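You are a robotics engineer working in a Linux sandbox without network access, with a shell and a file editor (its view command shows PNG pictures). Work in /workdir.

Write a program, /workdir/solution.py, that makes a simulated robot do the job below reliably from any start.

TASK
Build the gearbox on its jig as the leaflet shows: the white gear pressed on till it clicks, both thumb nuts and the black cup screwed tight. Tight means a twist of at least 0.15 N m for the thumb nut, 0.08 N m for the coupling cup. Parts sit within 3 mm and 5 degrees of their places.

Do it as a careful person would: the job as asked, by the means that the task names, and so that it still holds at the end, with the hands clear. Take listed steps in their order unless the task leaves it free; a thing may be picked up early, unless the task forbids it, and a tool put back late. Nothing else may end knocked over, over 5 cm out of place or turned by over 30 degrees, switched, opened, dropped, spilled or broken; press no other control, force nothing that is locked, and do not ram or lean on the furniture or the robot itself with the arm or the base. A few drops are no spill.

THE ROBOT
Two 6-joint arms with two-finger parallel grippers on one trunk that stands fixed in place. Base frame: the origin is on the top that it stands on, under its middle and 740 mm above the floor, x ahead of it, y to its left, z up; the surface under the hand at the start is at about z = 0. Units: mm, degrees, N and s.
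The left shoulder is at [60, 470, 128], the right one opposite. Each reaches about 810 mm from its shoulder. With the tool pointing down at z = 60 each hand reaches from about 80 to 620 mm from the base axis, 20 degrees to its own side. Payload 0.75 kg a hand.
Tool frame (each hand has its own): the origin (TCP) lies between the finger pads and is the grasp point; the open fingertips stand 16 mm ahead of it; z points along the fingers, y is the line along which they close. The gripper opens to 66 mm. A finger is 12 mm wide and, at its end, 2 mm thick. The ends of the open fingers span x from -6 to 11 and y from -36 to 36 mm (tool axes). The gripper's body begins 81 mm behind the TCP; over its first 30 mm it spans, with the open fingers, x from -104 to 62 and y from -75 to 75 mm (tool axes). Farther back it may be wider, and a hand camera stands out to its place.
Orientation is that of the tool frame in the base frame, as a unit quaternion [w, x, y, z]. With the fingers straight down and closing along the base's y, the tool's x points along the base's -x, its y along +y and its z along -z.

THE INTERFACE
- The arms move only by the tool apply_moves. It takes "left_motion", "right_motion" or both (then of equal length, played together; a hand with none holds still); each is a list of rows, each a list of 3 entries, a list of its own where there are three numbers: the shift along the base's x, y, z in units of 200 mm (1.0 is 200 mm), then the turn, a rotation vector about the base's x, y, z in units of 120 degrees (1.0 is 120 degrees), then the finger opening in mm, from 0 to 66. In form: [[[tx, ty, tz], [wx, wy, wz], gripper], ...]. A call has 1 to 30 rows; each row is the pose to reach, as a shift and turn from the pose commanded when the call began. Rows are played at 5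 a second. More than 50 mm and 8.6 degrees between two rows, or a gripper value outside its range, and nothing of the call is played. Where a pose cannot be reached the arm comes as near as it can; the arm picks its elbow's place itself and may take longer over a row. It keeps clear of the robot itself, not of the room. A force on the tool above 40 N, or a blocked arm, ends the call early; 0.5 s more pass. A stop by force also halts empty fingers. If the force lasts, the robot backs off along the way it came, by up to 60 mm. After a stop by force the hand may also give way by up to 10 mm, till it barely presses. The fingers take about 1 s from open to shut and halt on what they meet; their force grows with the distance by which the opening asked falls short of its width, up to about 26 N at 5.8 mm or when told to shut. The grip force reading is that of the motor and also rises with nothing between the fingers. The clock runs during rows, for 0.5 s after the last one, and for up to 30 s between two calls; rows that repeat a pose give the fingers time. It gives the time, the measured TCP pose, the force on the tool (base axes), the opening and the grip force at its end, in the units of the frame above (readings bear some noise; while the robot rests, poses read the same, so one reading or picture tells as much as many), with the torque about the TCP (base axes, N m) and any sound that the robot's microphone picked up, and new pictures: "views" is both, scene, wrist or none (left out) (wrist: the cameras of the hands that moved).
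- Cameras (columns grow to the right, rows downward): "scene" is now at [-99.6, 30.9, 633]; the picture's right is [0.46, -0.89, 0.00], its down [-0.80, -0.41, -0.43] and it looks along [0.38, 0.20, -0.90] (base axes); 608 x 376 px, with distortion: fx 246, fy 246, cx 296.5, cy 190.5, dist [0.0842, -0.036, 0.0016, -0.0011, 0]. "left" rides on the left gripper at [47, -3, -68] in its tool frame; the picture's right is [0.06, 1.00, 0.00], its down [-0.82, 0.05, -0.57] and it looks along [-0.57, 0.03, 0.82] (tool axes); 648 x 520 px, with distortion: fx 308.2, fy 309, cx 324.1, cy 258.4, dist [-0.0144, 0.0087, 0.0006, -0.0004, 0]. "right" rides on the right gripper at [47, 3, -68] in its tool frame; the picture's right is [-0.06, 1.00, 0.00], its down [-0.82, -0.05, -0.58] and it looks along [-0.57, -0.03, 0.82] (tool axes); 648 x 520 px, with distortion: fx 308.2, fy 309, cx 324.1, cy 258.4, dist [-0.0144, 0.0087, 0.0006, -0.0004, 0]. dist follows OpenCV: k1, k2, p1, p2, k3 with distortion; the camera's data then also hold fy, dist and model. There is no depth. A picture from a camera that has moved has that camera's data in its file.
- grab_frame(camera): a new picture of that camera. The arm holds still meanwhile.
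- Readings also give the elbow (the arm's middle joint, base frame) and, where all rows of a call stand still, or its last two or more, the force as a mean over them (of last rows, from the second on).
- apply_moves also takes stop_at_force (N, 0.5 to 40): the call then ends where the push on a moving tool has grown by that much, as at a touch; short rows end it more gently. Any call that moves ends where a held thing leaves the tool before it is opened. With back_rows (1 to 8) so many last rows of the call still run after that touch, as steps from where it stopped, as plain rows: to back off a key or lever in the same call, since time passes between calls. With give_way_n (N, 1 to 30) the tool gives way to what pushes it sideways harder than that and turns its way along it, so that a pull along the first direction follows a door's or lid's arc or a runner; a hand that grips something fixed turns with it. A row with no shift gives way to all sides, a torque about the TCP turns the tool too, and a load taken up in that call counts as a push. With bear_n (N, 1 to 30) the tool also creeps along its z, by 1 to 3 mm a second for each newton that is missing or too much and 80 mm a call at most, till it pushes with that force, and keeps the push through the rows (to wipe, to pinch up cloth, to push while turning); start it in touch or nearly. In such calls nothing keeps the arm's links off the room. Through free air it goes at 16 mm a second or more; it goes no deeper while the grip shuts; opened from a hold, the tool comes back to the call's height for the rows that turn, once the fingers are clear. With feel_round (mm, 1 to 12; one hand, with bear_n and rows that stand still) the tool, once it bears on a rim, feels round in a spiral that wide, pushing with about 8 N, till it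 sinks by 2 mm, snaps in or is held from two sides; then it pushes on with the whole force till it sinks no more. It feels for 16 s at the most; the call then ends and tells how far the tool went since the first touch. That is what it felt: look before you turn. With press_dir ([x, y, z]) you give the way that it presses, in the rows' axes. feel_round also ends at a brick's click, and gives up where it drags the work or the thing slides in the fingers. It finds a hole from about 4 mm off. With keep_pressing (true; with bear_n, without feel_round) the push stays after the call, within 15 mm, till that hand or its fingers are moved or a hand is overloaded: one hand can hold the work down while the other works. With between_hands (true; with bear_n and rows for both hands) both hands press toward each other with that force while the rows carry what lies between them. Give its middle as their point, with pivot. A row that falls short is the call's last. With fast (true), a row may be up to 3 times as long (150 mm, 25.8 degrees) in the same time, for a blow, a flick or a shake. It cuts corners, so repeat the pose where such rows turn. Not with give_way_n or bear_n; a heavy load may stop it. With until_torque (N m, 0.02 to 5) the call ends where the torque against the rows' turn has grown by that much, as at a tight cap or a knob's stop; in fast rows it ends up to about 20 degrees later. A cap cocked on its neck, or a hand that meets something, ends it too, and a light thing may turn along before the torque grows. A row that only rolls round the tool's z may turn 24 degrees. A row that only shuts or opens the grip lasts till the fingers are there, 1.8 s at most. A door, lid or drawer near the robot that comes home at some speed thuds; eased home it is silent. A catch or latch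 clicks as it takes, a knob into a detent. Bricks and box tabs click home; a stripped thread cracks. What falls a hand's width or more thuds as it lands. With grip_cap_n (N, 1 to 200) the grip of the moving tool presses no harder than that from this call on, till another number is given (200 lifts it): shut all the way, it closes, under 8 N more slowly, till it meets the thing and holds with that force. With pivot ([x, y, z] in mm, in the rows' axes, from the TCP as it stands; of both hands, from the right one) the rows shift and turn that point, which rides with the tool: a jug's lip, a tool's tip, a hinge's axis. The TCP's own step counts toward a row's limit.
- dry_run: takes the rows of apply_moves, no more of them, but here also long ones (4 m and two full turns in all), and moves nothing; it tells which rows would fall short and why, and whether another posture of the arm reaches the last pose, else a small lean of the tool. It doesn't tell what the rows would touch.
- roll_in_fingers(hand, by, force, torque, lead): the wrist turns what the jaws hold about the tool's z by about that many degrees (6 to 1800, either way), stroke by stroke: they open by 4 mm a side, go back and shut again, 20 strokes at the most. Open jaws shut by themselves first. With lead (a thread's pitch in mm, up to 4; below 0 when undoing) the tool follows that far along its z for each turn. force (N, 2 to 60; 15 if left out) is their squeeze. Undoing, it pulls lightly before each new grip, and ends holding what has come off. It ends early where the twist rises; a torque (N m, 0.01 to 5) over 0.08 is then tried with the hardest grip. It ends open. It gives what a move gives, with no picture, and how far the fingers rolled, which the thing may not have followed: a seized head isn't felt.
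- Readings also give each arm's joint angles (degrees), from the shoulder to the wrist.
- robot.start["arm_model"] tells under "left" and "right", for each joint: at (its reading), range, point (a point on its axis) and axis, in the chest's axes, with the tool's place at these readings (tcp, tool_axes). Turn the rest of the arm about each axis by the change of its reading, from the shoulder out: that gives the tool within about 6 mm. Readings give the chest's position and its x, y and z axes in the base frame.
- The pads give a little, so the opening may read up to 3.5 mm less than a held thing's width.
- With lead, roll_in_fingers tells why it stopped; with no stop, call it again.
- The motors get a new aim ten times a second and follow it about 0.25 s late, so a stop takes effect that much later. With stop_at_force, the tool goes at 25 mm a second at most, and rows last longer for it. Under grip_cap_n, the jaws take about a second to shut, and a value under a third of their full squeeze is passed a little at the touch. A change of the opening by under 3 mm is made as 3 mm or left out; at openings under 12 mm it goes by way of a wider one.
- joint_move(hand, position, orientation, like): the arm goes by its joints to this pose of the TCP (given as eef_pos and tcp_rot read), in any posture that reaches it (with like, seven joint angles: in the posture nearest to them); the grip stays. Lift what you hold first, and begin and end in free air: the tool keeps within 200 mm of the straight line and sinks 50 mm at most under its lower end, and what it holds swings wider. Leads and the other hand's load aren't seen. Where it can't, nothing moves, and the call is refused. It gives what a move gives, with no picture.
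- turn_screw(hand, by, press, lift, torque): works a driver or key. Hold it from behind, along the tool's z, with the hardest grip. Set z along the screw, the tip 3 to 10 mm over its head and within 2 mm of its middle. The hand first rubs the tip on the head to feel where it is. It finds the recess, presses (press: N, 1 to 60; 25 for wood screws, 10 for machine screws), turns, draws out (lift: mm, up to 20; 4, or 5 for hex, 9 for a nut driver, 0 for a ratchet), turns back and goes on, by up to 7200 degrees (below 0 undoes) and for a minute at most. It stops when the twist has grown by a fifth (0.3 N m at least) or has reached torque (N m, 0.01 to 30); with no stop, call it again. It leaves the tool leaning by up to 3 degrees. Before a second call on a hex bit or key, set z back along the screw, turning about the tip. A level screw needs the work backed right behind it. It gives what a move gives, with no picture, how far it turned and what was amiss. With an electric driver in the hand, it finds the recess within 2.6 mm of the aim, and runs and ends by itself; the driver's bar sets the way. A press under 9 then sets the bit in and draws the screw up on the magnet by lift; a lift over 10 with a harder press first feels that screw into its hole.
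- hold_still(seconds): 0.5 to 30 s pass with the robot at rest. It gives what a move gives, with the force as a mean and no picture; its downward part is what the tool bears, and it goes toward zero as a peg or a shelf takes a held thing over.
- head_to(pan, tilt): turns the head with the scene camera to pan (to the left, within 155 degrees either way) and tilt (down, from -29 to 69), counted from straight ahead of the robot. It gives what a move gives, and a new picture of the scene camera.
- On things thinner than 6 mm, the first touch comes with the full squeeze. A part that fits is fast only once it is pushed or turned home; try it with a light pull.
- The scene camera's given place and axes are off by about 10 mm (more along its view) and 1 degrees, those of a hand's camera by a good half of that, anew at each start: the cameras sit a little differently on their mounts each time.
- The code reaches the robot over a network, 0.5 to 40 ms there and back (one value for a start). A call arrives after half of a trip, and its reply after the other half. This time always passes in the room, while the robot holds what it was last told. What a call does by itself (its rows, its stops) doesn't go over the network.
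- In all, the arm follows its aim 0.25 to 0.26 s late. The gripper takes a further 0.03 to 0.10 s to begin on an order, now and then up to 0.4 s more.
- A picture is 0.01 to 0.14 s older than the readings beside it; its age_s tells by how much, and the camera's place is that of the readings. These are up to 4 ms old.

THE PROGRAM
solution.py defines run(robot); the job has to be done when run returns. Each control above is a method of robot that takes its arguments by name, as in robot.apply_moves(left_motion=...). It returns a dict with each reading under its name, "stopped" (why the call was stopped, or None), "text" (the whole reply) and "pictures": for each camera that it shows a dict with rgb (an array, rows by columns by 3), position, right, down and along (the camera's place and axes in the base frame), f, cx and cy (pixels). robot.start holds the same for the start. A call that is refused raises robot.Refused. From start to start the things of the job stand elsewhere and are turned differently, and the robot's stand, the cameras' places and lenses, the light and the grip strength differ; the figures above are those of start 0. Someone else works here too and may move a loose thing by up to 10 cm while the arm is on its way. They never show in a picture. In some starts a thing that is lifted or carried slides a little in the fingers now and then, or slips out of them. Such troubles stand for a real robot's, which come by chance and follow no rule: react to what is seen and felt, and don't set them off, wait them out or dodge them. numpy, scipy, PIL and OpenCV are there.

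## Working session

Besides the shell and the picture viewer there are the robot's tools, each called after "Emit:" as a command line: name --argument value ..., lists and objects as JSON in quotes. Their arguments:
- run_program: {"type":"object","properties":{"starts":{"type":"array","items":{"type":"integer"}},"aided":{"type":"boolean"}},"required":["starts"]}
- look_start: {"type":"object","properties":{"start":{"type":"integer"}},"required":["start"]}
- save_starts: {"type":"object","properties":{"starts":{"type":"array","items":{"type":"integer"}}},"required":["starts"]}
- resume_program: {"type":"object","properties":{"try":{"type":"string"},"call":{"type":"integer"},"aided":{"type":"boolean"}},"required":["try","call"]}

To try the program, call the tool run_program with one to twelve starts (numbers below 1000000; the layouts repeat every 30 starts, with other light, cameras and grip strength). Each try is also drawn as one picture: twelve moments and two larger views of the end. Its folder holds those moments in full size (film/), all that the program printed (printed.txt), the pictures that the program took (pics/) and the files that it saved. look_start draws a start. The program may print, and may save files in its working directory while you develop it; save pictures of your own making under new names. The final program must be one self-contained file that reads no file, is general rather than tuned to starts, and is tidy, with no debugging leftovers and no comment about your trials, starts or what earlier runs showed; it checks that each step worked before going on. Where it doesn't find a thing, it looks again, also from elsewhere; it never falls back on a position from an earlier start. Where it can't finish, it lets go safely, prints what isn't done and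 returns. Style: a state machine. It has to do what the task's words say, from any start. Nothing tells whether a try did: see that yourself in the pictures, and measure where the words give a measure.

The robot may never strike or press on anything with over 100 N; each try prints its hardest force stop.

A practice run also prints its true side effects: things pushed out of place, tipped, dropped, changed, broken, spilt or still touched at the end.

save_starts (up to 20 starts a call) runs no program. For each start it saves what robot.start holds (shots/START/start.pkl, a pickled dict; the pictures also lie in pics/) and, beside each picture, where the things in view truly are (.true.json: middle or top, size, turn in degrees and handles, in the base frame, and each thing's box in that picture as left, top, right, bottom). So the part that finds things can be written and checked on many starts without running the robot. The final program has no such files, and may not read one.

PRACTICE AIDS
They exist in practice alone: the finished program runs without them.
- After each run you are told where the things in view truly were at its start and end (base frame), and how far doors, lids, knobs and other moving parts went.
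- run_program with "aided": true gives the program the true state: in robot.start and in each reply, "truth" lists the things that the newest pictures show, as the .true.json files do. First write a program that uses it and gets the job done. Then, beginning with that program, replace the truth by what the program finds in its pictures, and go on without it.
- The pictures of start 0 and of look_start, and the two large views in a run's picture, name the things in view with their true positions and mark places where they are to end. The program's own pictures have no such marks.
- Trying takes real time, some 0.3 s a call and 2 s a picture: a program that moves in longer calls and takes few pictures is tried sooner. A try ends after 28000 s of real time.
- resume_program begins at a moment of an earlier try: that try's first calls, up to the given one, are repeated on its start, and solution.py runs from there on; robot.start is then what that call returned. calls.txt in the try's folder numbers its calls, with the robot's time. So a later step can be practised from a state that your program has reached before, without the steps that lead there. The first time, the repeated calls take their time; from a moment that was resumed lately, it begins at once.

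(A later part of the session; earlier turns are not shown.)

Emit:
run_program --starts '[121,123,124,125,126,128,129,105,106,107,108,109]' --aided false

```text
start 121: the program ran to its end; ended at 1567 s after 862 calls; force stops 0; side effects: none; picture: runs/042_start121/film.png
truly, at the start (base frame, mm): sealed bearing middle [218.0, 228.0, 4.0], turned -95.0 degrees; sealed bearing middle [474.0, 297.0, 4.0], turned 112.0 degrees; sealed bearing middle [273.0, 405.0, 4.0], turned -104.0 degrees; sealed bearing middle [183.0, 276.0, 4.0], turned 179.0 degrees; input shaft middle [410.0, 445.0, 43.0], turned -90.0 degrees; geared output shaft middle [213.0, 91.0, 29.0], turned 45.0 degrees; bearing bridge middle [184.0, -112.0, 6.0], turned -149.0 degrees; gear spacer middle [220.0, 183.0, 4.0], turned 132.0 degrees; thumb nut middle [450.0, -86.0, 7.0], turned 72.0 degrees; thumb nut middle [471.0, 206.0, 7.0], turned -124.0 degrees; drive gear middle [310.0, 48.0, 5.0], turned -159.0 degrees; coupling cup middle [425.0, 160.0, 14.0], turned 133.0 degrees; yellow-ringed slick tyre middle [425.0, -306.0, 24.0], turned -90.0 degrees; car leaflet middle [626.0, -470.0, 133.0], turned -90.0 degrees; engine cowl middle [335.0, -310.0, 18.0], turned -90.0 degrees; red-ringed slick tyre middle [425.0, -230.0, 24.0], turned -90.0 degrees
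truly, at the end (base frame, mm): sealed bearing middle [335.0, 242.0, 20.0], turned -90.0 degrees; sealed bearing middle [335.0, 242.0, 58.0], turned 156.0 degrees; sealed bearing middle [335.0, 205.0, 58.0], turned -164.0 degrees; sealed bearing middle [335.0, 205.0, 20.0], turned -171.0 degrees; geared output shaft middle [335.0, 204.0, 42.0], turned 65.0 degrees; bearing bridge middle [334.0, 221.0, 52.0], turned -90.0 degrees; thumb nut middle [335.0, 160.0, 60.0], turned 177.0 degrees; thumb nut middle [335.0, 282.0, 60.0], turned -122.0 degrees; drive gear middle [335.0, 242.0, 75.0], turned -173.0 degrees; coupling cup middle [335.0, 242.0, 94.0], turned 90.0 degrees; engine cowl middle [335.0, -310.0, 18.0], turned -90.0 degrees; yellow-ringed slick tyre middle [425.0, -306.0, 24.0], turned -90.0 degrees; front aerofoil middle [239.0, -265.0, 8.0], turned -90.0 degrees; shim tin middle [125.0, 677.0, 9.0], turned -82.0 degrees; car leaflet middle [626.0, -470.0, 133.0], turned -90.0 degrees; spares box right back ear middle [241.0, 757.0, 2.0], turned to 0.0 degrees (shut 90.0, open 0.0)
truly, parts that move: spares box right lid wing turns from 90 (shut) to 0 (open) degrees: 0 at the start, 0 to 0 on the way, 0 at the end; spares box right back ear turns from 90 (shut) to 0 (open) degrees: 0 at the start, 0 to 0 on the way, 0 at the end; spares box right side turns from 90 (shut) to 0 (open) degrees: 0 at the start, 0 to 0 on the way, 0 at the end
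The gearbox is built.

start 123: the program ran to its end; ended at 1555 s after 830 calls; force stops 0; side effects: none; picture: runs/042_start123/film.png
truly, at the start (base frame, mm): sealed bearing middle [414.0, 330.0, 4.0], turned -3.0 degrees; sealed bearing middle [198.0, 168.0, 4.0], turned 65.0 degrees; sealed bearing middle [455.0, 158.0, 4.0], turned -102.0 degrees; sealed bearing middle [235.0, 417.0, 4.0], turned -131.0 degrees; input shaft middle [410.0, 495.0, 43.0], turned -90.0 degrees; geared output shaft middle [325.0, 428.0, 29.0], turned 163.0 degrees; bearing bridge middle [361.0, 37.0, 6.0], turned -179.0 degrees; gear spacer middle [173.0, 300.0, 4.0], turned -122.0 degrees; thumb nut middle [445.0, 258.0, 7.0], turned -16.0 degrees; thumb nut middle [184.0, 85.0, 7.0], turned 152.0 degrees; drive gear middle [234.0, 312.0, 5.0], turned -71.0 degrees; coupling cup middle [520.0, -46.0, 14.0], turned 12.0 degrees; car leaflet middle [626.0, -420.0, 133.0], turned -90.0 degrees; yellow-ringed slick tyre middle [425.0, -256.0, 24.0], turned -90.0 degrees; engine cowl middle [335.0, -260.0, 18.0], turned -90.0 degrees; red-ringed slick tyre middle [425.0, -180.0, 24.0], turned -90.0 degrees
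truly, at the end (base frame, mm): sealed bearing middle [335.0, 292.0, 20.0], turned -29.0 degrees; sealed bearing middle [335.0, 254.0, 20.0], turned 77.0 degrees; sealed bearing middle [335.0, 292.0, 58.0], turned -11.0 degrees; sealed bearing middle [335.0, 255.0, 58.0], turned 157.0 degrees; geared output shaft middle [335.0, 254.0, 42.0], turned 137.0 degrees; bearing bridge middle [335.0, 271.0, 52.0], turned -90.0 degrees; thumb nut middle [335.0, 210.0, 60.0], turned -61.0 degrees; thumb nut middle [335.0, 332.0, 60.0], turned 148.0 degrees; drive gear middle [335.0, 292.0, 75.0], turned 172.0 degrees; coupling cup middle [335.0, 292.0, 94.0], turned -63.0 degrees; engine cowl middle [335.0, -260.0, 18.0], turned -90.0 degrees; yellow-ringed slick tyre middle [425.0, -256.0, 24.0], turned -90.0 degrees; car leaflet middle [626.0, -420.0, 133.0], turned -90.0 degrees; shim tin middle [125.0, 727.0, 9.0], turned -82.0 degrees; front aerofoil middle [239.0, -215.0, 8.0], turned -90.0 degrees; spares box right back ear middle [241.0, 807.0, 2.0], turned to 0.0 degrees (shut 90.0, open 0.0)
truly, parts that move: spares box right lid wing turns from 90 (shut) to 0 (open) degrees: 0 at the start, 0 to 0 on the way, 0 at the end; spares box right back ear turns from 90 (shut) to 0 (open) degrees: 0 at the start, 0 to 0 on the way, 0 at the end
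input shaft: stopped in row 9 (left hand): the arm was blocked; the commanded pose is now the measured one
The gearbox is built.

start 124: the program ran to its end; ended at 1550 s after 787 calls; force stops 0; side effects: none; picture: runs/042_start124/film.png
truly, at the start (base frame, mm): sealed bearing middle [241.0, 107.0, 4.0], turned 170.0 degrees; sealed bearing middle [260.0, 342.0, 4.0], turned -130.0 degrees; sealed bearing middle [486.0, 361.0, 4.0], turned -84.0 degrees; sealed bearing middle [428.0, 199.0, 4.0], turned 6.0 degrees; input shaft middle [410.0, 445.0, 43.0], turned -90.0 degrees; geared output shaft middle [120.0, 256.0, 29.0], turned -123.0 degrees; bearing bridge middle [455.0, -80.0, 6.0], turned 168.0 degrees; gear spacer middle [471.0, 154.0, 4.0], turned -17.0 degrees; thumb nut middle [459.0, 252.0, 7.0], turned 104.0 degrees; thumb nut middle [396.0, 11.0, 7.0], turned -68.0 degrees; drive gear middle [372.0, 80.0, 5.0], turned -52.0 degrees; coupling cup middle [295.0, -26.0, 14.0], turned 46.0 degrees; gearbox leaflet middle [619.0, 220.0, 133.0], turned -90.0 degrees; left side pod middle [321.0, -225.0, 12.0], turned -90.0 degrees; red-ringed slick tyre middle [425.0, -230.0, 24.0], turned -90.0 degrees; front aerofoil middle [239.0, -265.0, 8.0], turned -90.0 degrees
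truly, at the end (base frame, mm): sealed bearing middle [335.0, 205.0, 20.0], turned 174.0 degrees; sealed bearing middle [335.0, 242.0, 20.0], turned 171.0 degrees; sealed bearing middle [335.0, 242.0, 58.0], turned 9.0 degrees; sealed bearing middle [335.0, 204.0, 58.0], turned -24.0 degrees; geared output shaft middle [335.0, 204.0, 42.0], turned -123.0 degrees; bearing bridge middle [335.0, 221.0, 52.0], turned -90.0 degrees; thumb nut middle [335.0, 282.0, 60.0], turned 46.0 degrees; thumb nut middle [335.0, 160.0, 60.0], turned -96.0 degrees; drive gear middle [335.0, 242.0, 75.0], turned -74.0 degrees; coupling cup middle [335.0, 242.0, 94.0], turned 39.0 degrees; engine cowl middle [336.0, -310.0, 18.0], turned -90.0 degrees; yellow-ringed slick tyre middle [425.0, -306.0, 24.0], turned -90.0 degrees; car leaflet middle [626.0, -470.0, 133.0], turned -90.0 degrees; shim tin middle [125.0, 677.0, 9.0], turned -82.0 degrees; front aerofoil middle [239.0, -265.0, 8.0], turned -90.0 degrees; spares box right back ear middle [241.0, 757.0, 2.0], turned to 0.0 degrees (shut 90.0, open 0.0)
truly, parts that move: spares box right lid wing turns from 90 (shut) to 0 (open) degrees: 0 at the start, 0 to 0 on the way, 0 at the end; spares box right back ear turns from 90 (shut) to 0 (open) degrees: 0 at the start, 0 to 0 on the way, 0 at the end; spares box right side turns from 90 (shut) to 0 (open) degrees: 0 at the start, 0 to 0 on the way, 0 at the end
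lower input bearing: the part isn't where it was
The gearbox is built.

start 125: the program ran to its end; ended at 1903 s after 858 calls; force stops 0; side effects: none; picture: runs/042_start125/film.png
truly, at the start (base frame, mm): sealed bearing middle [426.0, 210.0, 4.0], turned 134.0 degrees; sealed bearing middle [158.0, 325.0, 4.0], turned -57.0 degrees; sealed bearing middle [238.0, 66.0, 4.0], turned -15.0 degrees; sealed bearing middle [241.0, 332.0, 4.0], turned 179.0 degrees; input shaft middle [410.0, 445.0, 43.0], turned -90.0 degrees; geared output shaft middle [454.0, 324.0, 26.0], turned -177.0 degrees; bearing bridge middle [364.0, 61.0, 6.0], turned 165.0 degrees; gear spacer middle [353.0, 349.0, 4.0], turned -49.0 degrees; thumb nut middle [201.0, 213.0, 7.0], turned -168.0 degrees; thumb nut middle [139.0, 265.0, 7.0], turned -23.0 degrees; drive gear middle [133.0, 81.0, 5.0], turned 144.0 degrees; coupling cup middle [256.0, 23.0, 14.0], turned 97.0 degrees; yellow-ringed slick tyre middle [425.0, -306.0, 24.0], turned -90.0 degrees; car leaflet middle [626.0, -470.0, 133.0], turned -90.0 degrees; engine cowl middle [335.0, -310.0, 18.0], turned -90.0 degrees; red-ringed slick tyre middle [425.0, -230.0, 24.0], turned -90.0 degrees
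truly, at the end (base frame, mm): sealed bearing middle [335.0, 204.0, 58.0], turned 125.0 degrees; sealed bearing middle [335.0, 242.0, 58.0], turned 156.0 degrees; input shaft middle [335.0, 242.0, 51.0], turned 167.0 degrees; geared output shaft middle [335.0, 204.0, 42.0], turned -50.0 degrees; bearing bridge middle [335.0, 221.0, 52.0], turned -90.0 degrees; gear spacer middle [335.0, 242.0, 66.0], turned -94.0 degrees; thumb nut middle [335.0, 282.0, 60.0], turned 162.0 degrees; thumb nut middle [335.0, 160.0, 60.0], turned -54.0 degrees; drive gear middle [133.0, 81.0, 5.0], turned 144.0 degrees; coupling cup middle [256.0, 23.0, 14.0], turned 97.0 degrees; engine cowl middle [335.0, -310.0, 18.0], turned -90.0 degrees; yellow-ringed slick tyre middle [425.0, -306.0, 24.0], turned -90.0 degrees; shim tin middle [125.0, 677.0, 9.0], turned -82.0 degrees; spares box right back ear middle [241.0, 757.0, 2.0], turned to 0.0 degrees (shut 90.0, open 0.0); front aerofoil middle [239.0, -265.0, 8.0], turned -90.0 degrees; spares box right lid wing middle [332.0, 767.0, 2.0], turned to 0.0 degrees (shut 90.0, open 0.0)
truly, parts that move: spares box right lid wing turns from 90 (shut) to 0 (open) degrees: 0 at the start, 0 to 0 on the way, 0 at the end; spares box right back ear turns from 90 (shut) to 0 (open) degrees: 0 at the start, 0 to 0 on the way, 0 at the end; spares box right side turns from 90 (shut) to 0 (open) degrees: 0 at the start, 0 to 0 on the way, 0 at the end
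upper output bearing: the part isn't where it was
spacer: the part isn't at its seat
spacer: no hand gets at the part
spacer: no hand gets at the part
spacer: no hand gets at the part
spacer: no hand gets at the part
spacer: no hand gets at the part
spacer: no hand gets at the part
spacer: not found
Not done: spacer, white gear, black cup

start 126: the program ran to its end; ended at 1457 s after 760 calls; force stops 0; side effects: none; picture: runs/042_start126/film.png
truly, at the start (base frame, mm): sealed bearing middle [257.0, 164.0, 4.0], turned 86.0 degrees; sealed bearing middle [205.0, 355.0, 4.0], turned 109.0 degrees; sealed bearing middle [283.0, 360.0, 4.0], turned -75.0 degrees; sealed bearing middle [93.0, 275.0, 4.0], turned 152.0 degrees; input shaft middle [410.0, 445.0, 43.0], turned -90.0 degrees; geared output shaft middle [464.0, 360.0, 29.0], turned -8.0 degrees; bearing bridge middle [421.0, 46.0, 6.0], turned 24.0 degrees; gear spacer middle [291.0, 1.0, 4.0], turned 29.0 degrees; thumb nut middle [452.0, 207.0, 7.0], turned -36.0 degrees; thumb nut middle [431.0, -113.0, 7.0], turned 169.0 degrees; drive gear middle [209.0, 242.0, 5.0], turned -45.0 degrees; coupling cup middle [196.0, 118.0, 14.0], turned 105.0 degrees; left side pod middle [321.0, -225.0, 12.0], turned -90.0 degrees; red-ringed slick tyre middle [425.0, -230.0, 24.0], turned -90.0 degrees; front aerofoil middle [239.0, -265.0, 8.0], turned -90.0 degrees; engine cowl middle [335.0, -310.0, 18.0], turned -90.0 degrees
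truly, at the end (base frame, mm): sealed bearing middle [335.0, 205.0, 20.0], turned 98.0 degrees; sealed bearing middle [335.0, 205.0, 58.0], turned 109.0 degrees; sealed bearing middle [335.0, 242.0, 58.0], turned -85.0 degrees; sealed bearing middle [335.0, 242.0, 20.0], turned -177.0 degrees; geared output shaft middle [335.0, 205.0, 42.0], turned -38.0 degrees; bearing bridge middle [335.0, 221.0, 52.0], turned -90.0 degrees; thumb nut middle [335.0, 282.0, 60.0], turned -79.0 degrees; thumb nut middle [335.0, 160.0, 60.0], turned 165.0 degrees; drive gear middle [335.0, 243.0, 75.0], turned -54.0 degrees; coupling cup middle [335.0, 243.0, 94.0], turned 126.0 degrees; engine cowl middle [335.0, -310.0, 18.0], turned -90.0 degrees; yellow-ringed slick tyre middle [425.0, -306.0, 24.0], turned -90.0 degrees; car leaflet middle [626.0, -470.0, 133.0], turned -90.0 degrees; shim tin middle [125.0, 677.0, 9.0], turned -82.0 degrees; front aerofoil middle [239.0, -265.0, 8.0], turned -90.0 degrees; spares box right back ear middle [241.0, 757.0, 2.0], turned to 0.0 degrees (shut 90.0, open 0.0)
truly, parts that move: spares box right lid wing turns from 90 (shut) to 0 (open) degrees: 0 at the start, 0 to 0 on the way, 0 at the end; spares box right back ear turns from 90 (shut) to 0 (open) degrees: 0 at the start, 0 to 0 on the way, 0 at the end; spares box right side turns from 90 (shut) to 0 (open) degrees: 0 at the start, 0 to 0 on the way, 0 at the end
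The gearbox is built.

start 128: the program ran to its end; ended at 1078 s after 313 calls; force stops 0; side effects: none; picture: runs/042_start128/film.png
truly, at the start (base frame, mm): sealed bearing middle [461.0, 497.0, 4.0], turned -35.0 degrees; sealed bearing middle [295.0, 376.0, 4.0], turned -166.0 degrees; sealed bearing middle [395.0, 81.0, 4.0], turned -27.0 degrees; sealed bearing middle [382.0, 527.0, 4.0], turned -28.0 degrees; input shaft middle [410.0, 445.0, 43.0], turned -90.0 degrees; geared output shaft middle [475.0, 517.0, 29.0], turned 173.0 degrees; bearing bridge middle [461.0, 160.0, 6.0], turned 85.0 degrees; gear spacer middle [257.0, 143.0, 4.0], turned -50.0 degrees; thumb nut middle [209.0, 113.0, 7.0], turned -164.0 degrees; thumb nut middle [288.0, -105.0, 7.0], turned -83.0 degrees; drive gear middle [291.0, 15.0, 5.0], turned -176.0 degrees; coupling cup middle [174.0, 214.0, 14.0], turned 12.0 degrees; yellow-ringed slick tyre middle [425.0, -306.0, 24.0], turned -90.0 degrees; car leaflet middle [626.0, -470.0, 133.0], turned -90.0 degrees; engine cowl middle [335.0, -310.0, 18.0], turned -90.0 degrees; red-ringed slick tyre middle [425.0, -230.0, 24.0], turned -90.0 degrees
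truly, at the end (base frame, mm): sealed bearing middle [461.0, 497.0, 4.0], turned -35.0 degrees; sealed bearing middle [295.0, 376.0, 4.0], turned -166.0 degrees; sealed bearing middle [335.0, 242.0, 20.0], turned -27.0 degrees; sealed bearing middle [335.0, 205.0, 20.0], turned -85.0 degrees; input shaft middle [410.0, 445.0, 43.0], turned -90.0 degrees; geared output shaft middle [496.0, 306.0, 20.0], turned -119.0 degrees; bearing bridge middle [461.0, 160.0, 6.0], turned 85.0 degrees; gear spacer middle [257.0, 143.0, 4.0], turned -50.0 degrees; thumb nut middle [209.0, 113.0, 7.0], turned -164.0 degrees; thumb nut middle [288.0, -105.0, 7.0], turned -83.0 degrees; drive gear middle [291.0, 15.0, 5.0], turned -176.0 degrees; coupling cup middle [174.0, 214.0, 14.0], turned 12.0 degrees; engine cowl middle [335.0, -310.0, 18.0], turned -90.0 degrees; yellow-ringed slick tyre middle [425.0, -306.0, 24.0], turned -90.0 degrees; shim tin middle [125.0, 677.0, 9.0], turned -82.0 degrees; front aerofoil middle [239.0, -265.0, 8.0], turned -90.0 degrees
truly, parts that move: spares box right lid wing turns from 90 (shut) to 0 (open) degrees: 0 at the start, 0 to 0 on the way, 0 at the end; spares box right back ear turns from 90 (shut) to 0 (open) degrees: 0 at the start, 0 to 0 on the way, 0 at the end; spares box right side turns from 90 (shut) to 0 (open) degrees: 0 at the start, 0 to 0 on the way, 0 at the end
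output shaft: stopped in row 11 (left hand): the held thing left the tool; the commanded pose is now the measured one
output shaft: no hand gets at the part
output shaft: no hand gets at the part
output shaft: no hand gets at the part
output shaft: no hand gets at the part
output shaft: no hand gets at the part
output shaft: no hand gets at the part
output shaft: no hand gets at the part
output shaft: no hand gets at the part
output shaft: no hand gets at the part
output shaft: no hand gets at the part
output shaft: no hand gets at the part
output shaft: no hand gets at the part
output shaft: no hand gets at the part
output shaft: no hand gets at the part
output shaft: no hand gets at the part
Not done: output shaft, input shaft, bridge, first thumb nut, second thumb nut, upper output bearing, upper input bearing, spacer, white gear, black cup

start 129: the program ran to its end; ended at 1552 s after 792 calls; force stops 0; side effects: none; picture: runs/042_start129/film.png
truly, at the start (base frame, mm): sealed bearing middle [256.0, 160.0, 4.0], turned -155.0 degrees; sealed bearing middle [232.0, 225.0, 4.0], turned -109.0 degrees; sealed bearing middle [309.0, 382.0, 4.0], turned 167.0 degrees; sealed bearing middle [411.0, 67.0, 4.0], turned 46.0 degrees; input shaft middle [410.0, 395.0, 43.0], turned -90.0 degrees; geared output shaft middle [449.0, 239.0, 29.0], turned 82.0 degrees; bearing bridge middle [184.0, -175.0, 6.0], turned -88.0 degrees; gear spacer middle [181.0, 204.0, 4.0], turned -166.0 degrees; thumb nut middle [326.0, -123.0, 7.0], turned 154.0 degrees; thumb nut middle [162.0, 128.0, 7.0], turned -135.0 degrees; drive gear middle [431.0, -89.0, 5.0], turned 74.0 degrees; coupling cup middle [297.0, -193.0, 14.0], turned 73.0 degrees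; gearbox leaflet middle [619.0, 170.0, 133.0], turned -90.0 degrees; left side pod middle [321.0, -275.0, 12.0], turned -90.0 degrees; red-ringed slick tyre middle [425.0, -280.0, 24.0], turned -90.0 degrees; front aerofoil middle [239.0, -315.0, 8.0], turned -90.0 degrees
truly, at the end (base frame, mm): sealed bearing middle [335.0, 155.0, 20.0], turned -144.0 degrees; sealed bearing middle [335.0, 192.0, 20.0], turned -92.0 degrees; sealed bearing middle [335.0, 192.0, 58.0], turned 157.0 degrees; sealed bearing middle [335.0, 155.0, 58.0], turned 46.0 degrees; geared output shaft middle [335.0, 155.0, 42.0], turned 21.0 degrees; bearing bridge middle [335.0, 171.0, 52.0], turned -90.0 degrees; thumb nut middle [335.0, 110.0, 60.0], turned 156.0 degrees; thumb nut middle [335.0, 232.0, 60.0], turned -149.0 degrees; drive gear middle [335.0, 192.0, 75.0], turned 89.0 degrees; coupling cup middle [335.0, 192.0, 94.0], turned 94.0 degrees; engine cowl middle [336.0, -360.0, 18.0], turned -90.0 degrees; yellow-ringed slick tyre middle [425.0, -356.0, 24.0], turned -90.0 degrees; spares box right lid wing middle [332.0, 717.0, 2.0], turned to 0.0 degrees (shut 90.0, open 0.0); spares box right back ear middle [241.0, 707.0, 2.0], turned to 0.0 degrees (shut 90.0, open 0.0); red-ringed slick tyre middle [425.0, -280.0, 24.0], turned -90.0 degrees; front aerofoil middle [239.0, -315.0, 8.0], turned -90.0 degrees
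truly, parts that move: spares box right lid wing turns from 90 (shut) to 0 (open) degrees: 0 at the start, 0 to 0 on the way, 0 at the end; spares box right back ear turns from 90 (shut) to 0 (open) degrees: 0 at the start, 0 to 0 on the way, 0 at the end; spares box right side turns from 90 (shut) to 0 (open) degrees: 0 at the start, 0 to 0 on the way, 0 at the end; spares box lid turns from 90 (shut) to 0 (open) degrees: 0 at the start, 0 to 0 on the way, 0 at the end
The gearbox is built.

start 105: the program ran to its end; ended at 1507 s after 800 calls; force stops 0; side effects: none; picture: runs/042_start105/film.png
truly, at the start (base frame, mm): sealed bearing middle [341.0, 486.0, 4.0], turned 118.0 degrees; sealed bearing middle [227.0, 137.0, 4.0], turned 15.0 degrees; sealed bearing middle [473.0, 307.0, 4.0], turned -20.0 degrees; sealed bearing middle [265.0, 237.0, 4.0], turned 108.0 degrees; input shaft middle [410.0, 445.0, 43.0], turned -90.0 degrees; geared output shaft middle [352.0, 366.0, 26.0], turned 35.0 degrees; bearing bridge middle [355.0, -74.0, 6.0], turned -126.0 degrees; thumb nut middle [127.0, 154.0, 7.0], turned -73.0 degrees; thumb nut middle [179.0, 289.0, 7.0], turned -159.0 degrees; drive gear middle [220.0, 39.0, 5.0], turned 162.0 degrees; coupling cup middle [366.0, 70.0, 14.0], turned 4.0 degrees; yellow-ringed slick tyre middle [425.0, -306.0, 24.0], turned -90.0 degrees; car leaflet middle [626.0, -470.0, 133.0], turned -90.0 degrees; engine cowl middle [335.0, -310.0, 18.0], turned -90.0 degrees; red-ringed slick tyre middle [425.0, -230.0, 24.0], turned -90.0 degrees; left side pod middle [321.0, -225.0, 12.0], turned -90.0 degrees
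truly, at the end (base frame, mm): sealed bearing middle [335.0, 204.0, 20.0], turned 63.0 degrees; sealed bearing middle [335.0, 242.0, 20.0], turned 22.0 degrees; sealed bearing middle [335.0, 204.0, 58.0], turned -19.0 degrees; sealed bearing middle [335.0, 242.0, 58.0], turned 63.0 degrees; geared output shaft middle [335.0, 204.0, 42.0], turned -48.0 degrees; bearing bridge middle [335.0, 221.0, 52.0], turned -90.0 degrees; thumb nut middle [335.0, 160.0, 60.0], turned -87.0 degrees; thumb nut middle [335.0, 282.0, 60.0], turned 172.0 degrees; drive gear middle [335.0, 243.0, 75.0], turned 167.0 degrees; coupling cup middle [335.0, 243.0, 94.0], turned -6.0 degrees; engine cowl middle [335.0, -310.0, 18.0], turned -90.0 degrees; yellow-ringed slick tyre middle [425.0, -306.0, 24.0], turned -90.0 degrees; car leaflet middle [626.0, -470.0, 133.0], turned -90.0 degrees; shim tin middle [125.0, 677.0, 9.0], turned -82.0 degrees; spares box right back ear middle [241.0, 757.0, 2.0], turned to 0.0 degrees (shut 90.0, open 0.0); spares box right lid wing middle [332.0, 767.0, 2.0], turned to 0.0 degrees (shut 90.0, open 0.0)
truly, parts that move: spares box right lid wing turns from 90 (shut) to 0 (open) degrees: 0 at the start, 0 to 0 on the way, 0 at the end; spares box right back ear turns from 90 (shut) to 0 (open) degrees: 0 at the start, 0 to 0 on the way, 0 at the end; spares box right side turns from 90 (shut) to 0 (open) degrees: 0 at the start, 0 to 0 on the way, 0 at the end
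The gearbox is built.

start 106: the program ran to its end; ended at 1589 s after 808 calls; force stops 0; side effects: none; picture: runs/042_start106/film.png
truly, at the start (base frame, mm): sealed bearing middle [480.0, 441.0, 4.0], turned 57.0 degrees; sealed bearing middle [48.0, 302.0, 4.0], turned 72.0 degrees; sealed bearing middle [422.0, 313.0, 4.0], turned 59.0 degrees; sealed bearing middle [178.0, 197.0, 4.0], turned -10.0 degrees; input shaft middle [410.0, 445.0, 43.0], turned -90.0 degrees; geared output shaft middle [257.0, 277.0, 29.0], turned -86.0 degrees; bearing bridge middle [432.0, -107.0, 6.0], turned 87.0 degrees; gear spacer middle [163.0, -17.0, 4.0], turned -74.0 degrees; thumb nut middle [431.0, 42.0, 7.0], turned -148.0 degrees; thumb nut middle [235.0, 178.0, 7.0], turned 6.0 degrees; drive gear middle [220.0, 43.0, 5.0], turned -85.0 degrees; coupling cup middle [499.0, -88.0, 14.0], turned 106.0 degrees; yellow-ringed slick tyre middle [425.0, -306.0, 24.0], turned -90.0 degrees; car leaflet middle [626.0, -470.0, 133.0], turned -90.0 degrees; engine cowl middle [335.0, -310.0, 18.0], turned -90.0 degrees; red-ringed slick tyre middle [425.0, -230.0, 24.0], turned -90.0 degrees
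truly, at the end (base frame, mm): sealed bearing middle [335.0, 242.0, 58.0], turned -81.0 degrees; sealed bearing middle [335.0, 242.0, 20.0], turned 108.0 degrees; sealed bearing middle [335.0, 205.0, 58.0], turned 58.0 degrees; sealed bearing middle [335.0, 205.0, 20.0], turned -2.0 degrees; geared output shaft middle [335.0, 204.0, 42.0], turned -145.0 degrees; bearing bridge middle [335.0, 221.0, 52.0], turned -90.0 degrees; thumb nut middle [335.0, 160.0, 60.0], turned 153.0 degrees; thumb nut middle [335.0, 282.0, 60.0], turned -25.0 degrees; drive gear middle [334.0, 242.0, 75.0], turned -77.0 degrees; coupling cup middle [334.0, 242.0, 94.0], turned 96.0 degrees; engine cowl middle [335.0, -310.0, 18.0], turned -90.0 degrees; yellow-ringed slick tyre middle [425.0, -306.0, 24.0], turned -90.0 degrees; shim tin middle [125.0, 677.0, 9.0], turned -82.0 degrees; car leaflet middle [626.0, -470.0, 133.0], turned -90.0 degrees; spares box right back ear middle [241.0, 757.0, 2.0], turned to 0.0 degrees (shut 90.0, open 0.0); front aerofoil middle [239.0, -265.0, 8.0], turned -90.0 degrees
truly, parts that move: spares box right lid wing turns from 90 (shut) to 0 (open) degrees: 0 at the start, 0 to 0 on the way, 0 at the end; spares box right back ear turns from 90 (shut) to 0 (open) degrees: 0 at the start, 0 to 0 on the way, 0 at the end; spares box right side turns from 90 (shut) to 0 (open) degrees: 0 at the start, 0 to 0 on the way, 0 at the end
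The gearbox is built.

start 107: the program ran to its end; ended at 1465 s after 733 calls; force stops 0; side effects: none; picture: runs/042_start107/film.png
truly, at the start (base frame, mm): sealed bearing middle [232.0, 206.0, 4.0], turned 123.0 degrees; sealed bearing middle [153.0, 307.0, 4.0], turned 36.0 degrees; sealed bearing middle [224.0, 509.0, 4.0], turned 49.0 degrees; sealed bearing middle [152.0, 254.0, 4.0], turned 162.0 degrees; input shaft middle [410.0, 445.0, 43.0], turned -90.0 degrees; geared output shaft middle [441.0, 121.0, 29.0], turned -17.0 degrees; bearing bridge middle [354.0, -34.0, 6.0], turned 125.0 degrees; gear spacer middle [153.0, 179.0, 4.0], turned 78.0 degrees; thumb nut middle [207.0, 272.0, 7.0], turned -73.0 degrees; thumb nut middle [431.0, 299.0, 7.0], turned 78.0 degrees; drive gear middle [219.0, 41.0, 5.0], turned -126.0 degrees; coupling cup middle [364.0, 68.0, 14.0], turned 35.0 degrees; yellow-ringed slick tyre middle [425.0, -306.0, 24.0], turned -90.0 degrees; car leaflet middle [626.0, -470.0, 133.0], turned -90.0 degrees; engine cowl middle [335.0, -310.0, 18.0], turned -90.0 degrees; red-ringed slick tyre middle [425.0, -230.0, 24.0], turned -90.0 degrees
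truly, at the end (base frame, mm): sealed bearing middle [335.0, 205.0, 58.0], turned 123.0 degrees; sealed bearing middle [335.0, 242.0, 20.0], turned 44.0 degrees; sealed bearing middle [335.0, 242.0, 58.0], turned -2.0 degrees; sealed bearing middle [335.0, 204.0, 20.0], turned 172.0 degrees; geared output shaft middle [335.0, 204.0, 42.0], turned -77.0 degrees; bearing bridge middle [335.0, 221.0, 52.0], turned -90.0 degrees; thumb nut middle [335.0, 160.0, 60.0], turned -123.0 degrees; thumb nut middle [335.0, 282.0, 60.0], turned -1.0 degrees; drive gear middle [335.0, 242.0, 75.0], turned -128.0 degrees; coupling cup middle [335.0, 242.0, 94.0], turned 30.0 degrees; engine cowl middle [335.0, -310.0, 18.0], turned -90.0 degrees; yellow-ringed slick tyre middle [425.0, -306.0, 24.0], turned -90.0 degrees; shim tin middle [125.0, 677.0, 9.0], turned -82.0 degrees; front aerofoil middle [239.0, -265.0, 8.0], turned -90.0 degrees; spares box right back ear middle [241.0, 757.0, 2.0], turned to 0.0 degrees (shut 90.0, open 0.0); car leaflet middle [626.0, -470.0, 133.0], turned -90.0 degrees
truly, parts that move: spares box right lid wing turns from 90 (shut) to 0 (open) degrees: 0 at the start, 0 to 0 on the way, 0 at the end; spares box right back ear turns from 90 (shut) to 0 (open) degrees: 0 at the start, 0 to 0 on the way, 0 at the end; spares box right side turns from 90 (shut) to 0 (open) degrees: 0 at the start, 0 to 0 on the way, 0 at the end
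first thumb nut: the part isn't where it was
The gearbox is built.

start 108: the program ran to its end; ended at 1531 s after 763 calls; force stops 0; side effects: none; picture: runs/042_start108/film.png
truly, at the start (base frame, mm): sealed bearing middle [446.0, 309.0, 4.0], turned 6.0 degrees; sealed bearing middle [255.0, 342.0, 4.0], turned 75.0 degrees; sealed bearing middle [181.0, 369.0, 4.0], turned 87.0 degrees; sealed bearing middle [206.0, 468.0, 4.0], turned -120.0 degrees; input shaft middle [410.0, 445.0, 43.0], turned -90.0 degrees; geared output shaft middle [453.0, 62.0, 29.0], turned 122.0 degrees; bearing bridge middle [211.0, 158.0, 6.0], turned 134.0 degrees; gear spacer middle [361.0, -86.0, 4.0], turned 151.0 degrees; thumb nut middle [418.0, -46.0, 7.0], turned -40.0 degrees; thumb nut middle [146.0, -17.0, 7.0], turned 103.0 degrees; drive gear middle [250.0, -48.0, 5.0], turned 142.0 degrees; coupling cup middle [308.0, 29.0, 14.0], turned 28.0 degrees; yellow-ringed slick tyre middle [425.0, -306.0, 24.0], turned -90.0 degrees; car leaflet middle [626.0, -470.0, 133.0], turned -90.0 degrees; engine cowl middle [335.0, -310.0, 18.0], turned -90.0 degrees; red-ringed slick tyre middle [425.0, -230.0, 24.0], turned -90.0 degrees
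truly, at the end (base frame, mm): sealed bearing middle [335.0, 204.0, 58.0], turned -23.0 degrees; sealed bearing middle [335.0, 204.0, 20.0], turned 59.0 degrees; sealed bearing middle [335.0, 242.0, 20.0], turned 57.0 degrees; sealed bearing middle [335.0, 242.0, 58.0], turned -156.0 degrees; geared output shaft middle [335.0, 204.0, 42.0], turned 62.0 degrees; bearing bridge middle [335.0, 221.0, 52.0], turned -90.0 degrees; thumb nut middle [335.0, 160.0, 60.0], turned -55.0 degrees; thumb nut middle [335.0, 282.0, 60.0], turned 90.0 degrees; drive gear middle [335.0, 242.0, 75.0], turned 144.0 degrees; coupling cup middle [335.0, 242.0, 94.0], turned 32.0 degrees; engine cowl middle [335.0, -310.0, 18.0], turned -90.0 degrees; yellow-ringed slick tyre middle [425.0, -306.0, 24.0], turned -90.0 degrees; shim tin middle [125.0, 677.0, 9.0], turned -82.0 degrees; car leaflet middle [626.0, -470.0, 133.0], turned -90.0 degrees; spares box right back ear middle [241.0, 757.0, 2.0], turned to 0.0 degrees (shut 90.0, open 0.0); front aerofoil middle [239.0, -265.0, 8.0], turned -90.0 degrees
truly, parts that move: spares box right lid wing turns from 90 (shut) to 0 (open) degrees: 0 at the start, 0 to 0 on the way, 0 at the end; spares box right back ear turns from 90 (shut) to 0 (open) degrees: 0 at the start, 0 to 0 on the way, 0 at the end; spares box right side turns from 90 (shut) to 0 (open) degrees: 0 at the start, 0 to 0 on the way, 0 at the end
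The gearbox is built.

start 109: the program ran to its end; ended at 1440 s after 723 calls; force stops 0; side effects: none; picture: runs/042_start109/film.png
truly, at the start (base frame, mm): sealed bearing middle [360.0, 485.0, 4.0], turned -54.0 degrees; sealed bearing middle [206.0, 199.0, 4.0], turned 16.0 degrees; sealed bearing middle [437.0, 208.0, 4.0], turned -176.0 degrees; sealed bearing middle [236.0, 466.0, 4.0], turned 33.0 degrees; input shaft middle [410.0, 445.0, 43.0], turned -90.0 degrees; geared output shaft middle [285.0, 210.0, 29.0], turned -17.0 degrees; bearing bridge middle [338.0, -53.0, 6.0], turned 136.0 degrees; gear spacer middle [490.0, 107.0, 4.0], turned 135.0 degrees; thumb nut middle [275.0, 407.0, 7.0], turned -63.0 degrees; thumb nut middle [432.0, 61.0, 7.0], turned -86.0 degrees; drive gear middle [81.0, 121.0, 5.0], turned 131.0 degrees; coupling cup middle [224.0, -66.0, 14.0], turned -123.0 degrees; yellow-ringed slick tyre middle [425.0, -306.0, 24.0], turned -90.0 degrees; car leaflet middle [626.0, -470.0, 133.0], turned -90.0 degrees; engine cowl middle [335.0, -310.0, 18.0], turned -90.0 degrees; red-ringed slick tyre middle [425.0, -230.0, 24.0], turned -90.0 degrees
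truly, at the end (base frame, mm): sealed bearing middle [335.0, 205.0, 58.0], turned -115.0 degrees; sealed bearing middle [335.0, 204.0, 20.0], turned 21.0 degrees; sealed bearing middle [335.0, 242.0, 58.0], turned 166.0 degrees; sealed bearing middle [335.0, 242.0, 20.0], turned -16.0 degrees; geared output shaft middle [335.0, 204.0, 42.0], turned -62.0 degrees; bearing bridge middle [335.0, 221.0, 52.0], turned -90.0 degrees; thumb nut middle [335.0, 160.0, 60.0], turned -136.0 degrees; thumb nut middle [335.0, 282.0, 60.0], turned -130.0 degrees; drive gear middle [335.0, 242.0, 75.0], turned 167.0 degrees; coupling cup middle [335.0, 242.0, 94.0], turned -120.0 degrees; engine cowl middle [335.0, -310.0, 18.0], turned -90.0 degrees; yellow-ringed slick tyre middle [425.0, -306.0, 24.0], turned -90.0 degrees; shim tin middle [125.0, 677.0, 9.0], turned -82.0 degrees; car leaflet middle [626.0, -470.0, 133.0], turned -90.0 degrees; spares box right back ear middle [241.0, 757.0, 2.0], turned to 0.0 degrees (shut 90.0, open 0.0); spares box right lid wing middle [332.0, 767.0, 2.0], turned to 0.0 degrees (shut 90.0, open 0.0)
truly, parts that move: spares box right lid wing turns from 90 (shut) to 0 (open) degrees: 0 at the start, 0 to 0 on the way, 0 at the end; spares box right back ear turns from 90 (shut) to 0 (open) degrees: 0 at the start, 0 to 0 on the way, 0 at the end; spares box right side turns from 90 (shut) to 0 (open) degrees: 0 at the start, 0 to 0 on the way, 0 at the end
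The gearbox is built.
```

```bash
cd /workdir; wc -l src/* solution.py; ls runs | tail -15; cat runs/042_start125/printed.txt; echo ----; cat runs/042_start128/printed.txt; echo ---; cat runs/042_start123/printed.txt
```

```text
   155 src/10_geometry.py
   285 src/20_vision.py
    89 src/30_jig.py
   195 src/35_parts.py
   199 src/37_find.py
   295 src/40_arm.py
    95 src/50_plan.py
   614 src/60_job.py
  1916 solution.py
  3843 total
041_start75
041_start79
041_start80
042_start105
042_start106
042_start107
042_start108
042_start109
042_start121
042_start123
042_start124
042_start125
042_start126
042_start128
042_start129
upper output bearing: the part isn't where it was
spacer: the part isn't at its seat
spacer: no hand gets at the part
spacer: no hand gets at the part
spacer: no hand gets at the part
spacer: no hand gets at the part
spacer: no hand gets at the part
spacer: no hand gets at the part
spacer: not found
Not done: spacer, white gear, black cup
----
output shaft: stopped in row 11 (left hand): the held thing left the tool; the commanded pose is now the measured one
output shaft: no hand gets at the part
output shaft: no hand gets at the part
output shaft: no hand gets at the part
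output shaft: no hand gets at the part
output shaft: no hand gets at the part
output shaft: no hand gets at the part
output shaft: no hand gets at the part
output shaft: no hand gets at the part
output shaft: no hand gets at the part
output shaft: no hand gets at the part
output shaft: no hand gets at the part
output shaft: no hand gets at the part
output shaft: no hand gets at the part
output shaft: no hand gets at the part
output shaft: no hand gets at the part
Not done: output shaft, input shaft, bridge, first thumb nut, second thumb nut, upper output bearing, upper input bearing, spacer, white gear, black cup
---
input shaft: stopped in row 9 (left hand): the arm was blocked; the commanded pose is now the measured one
The gearbox is built.
```

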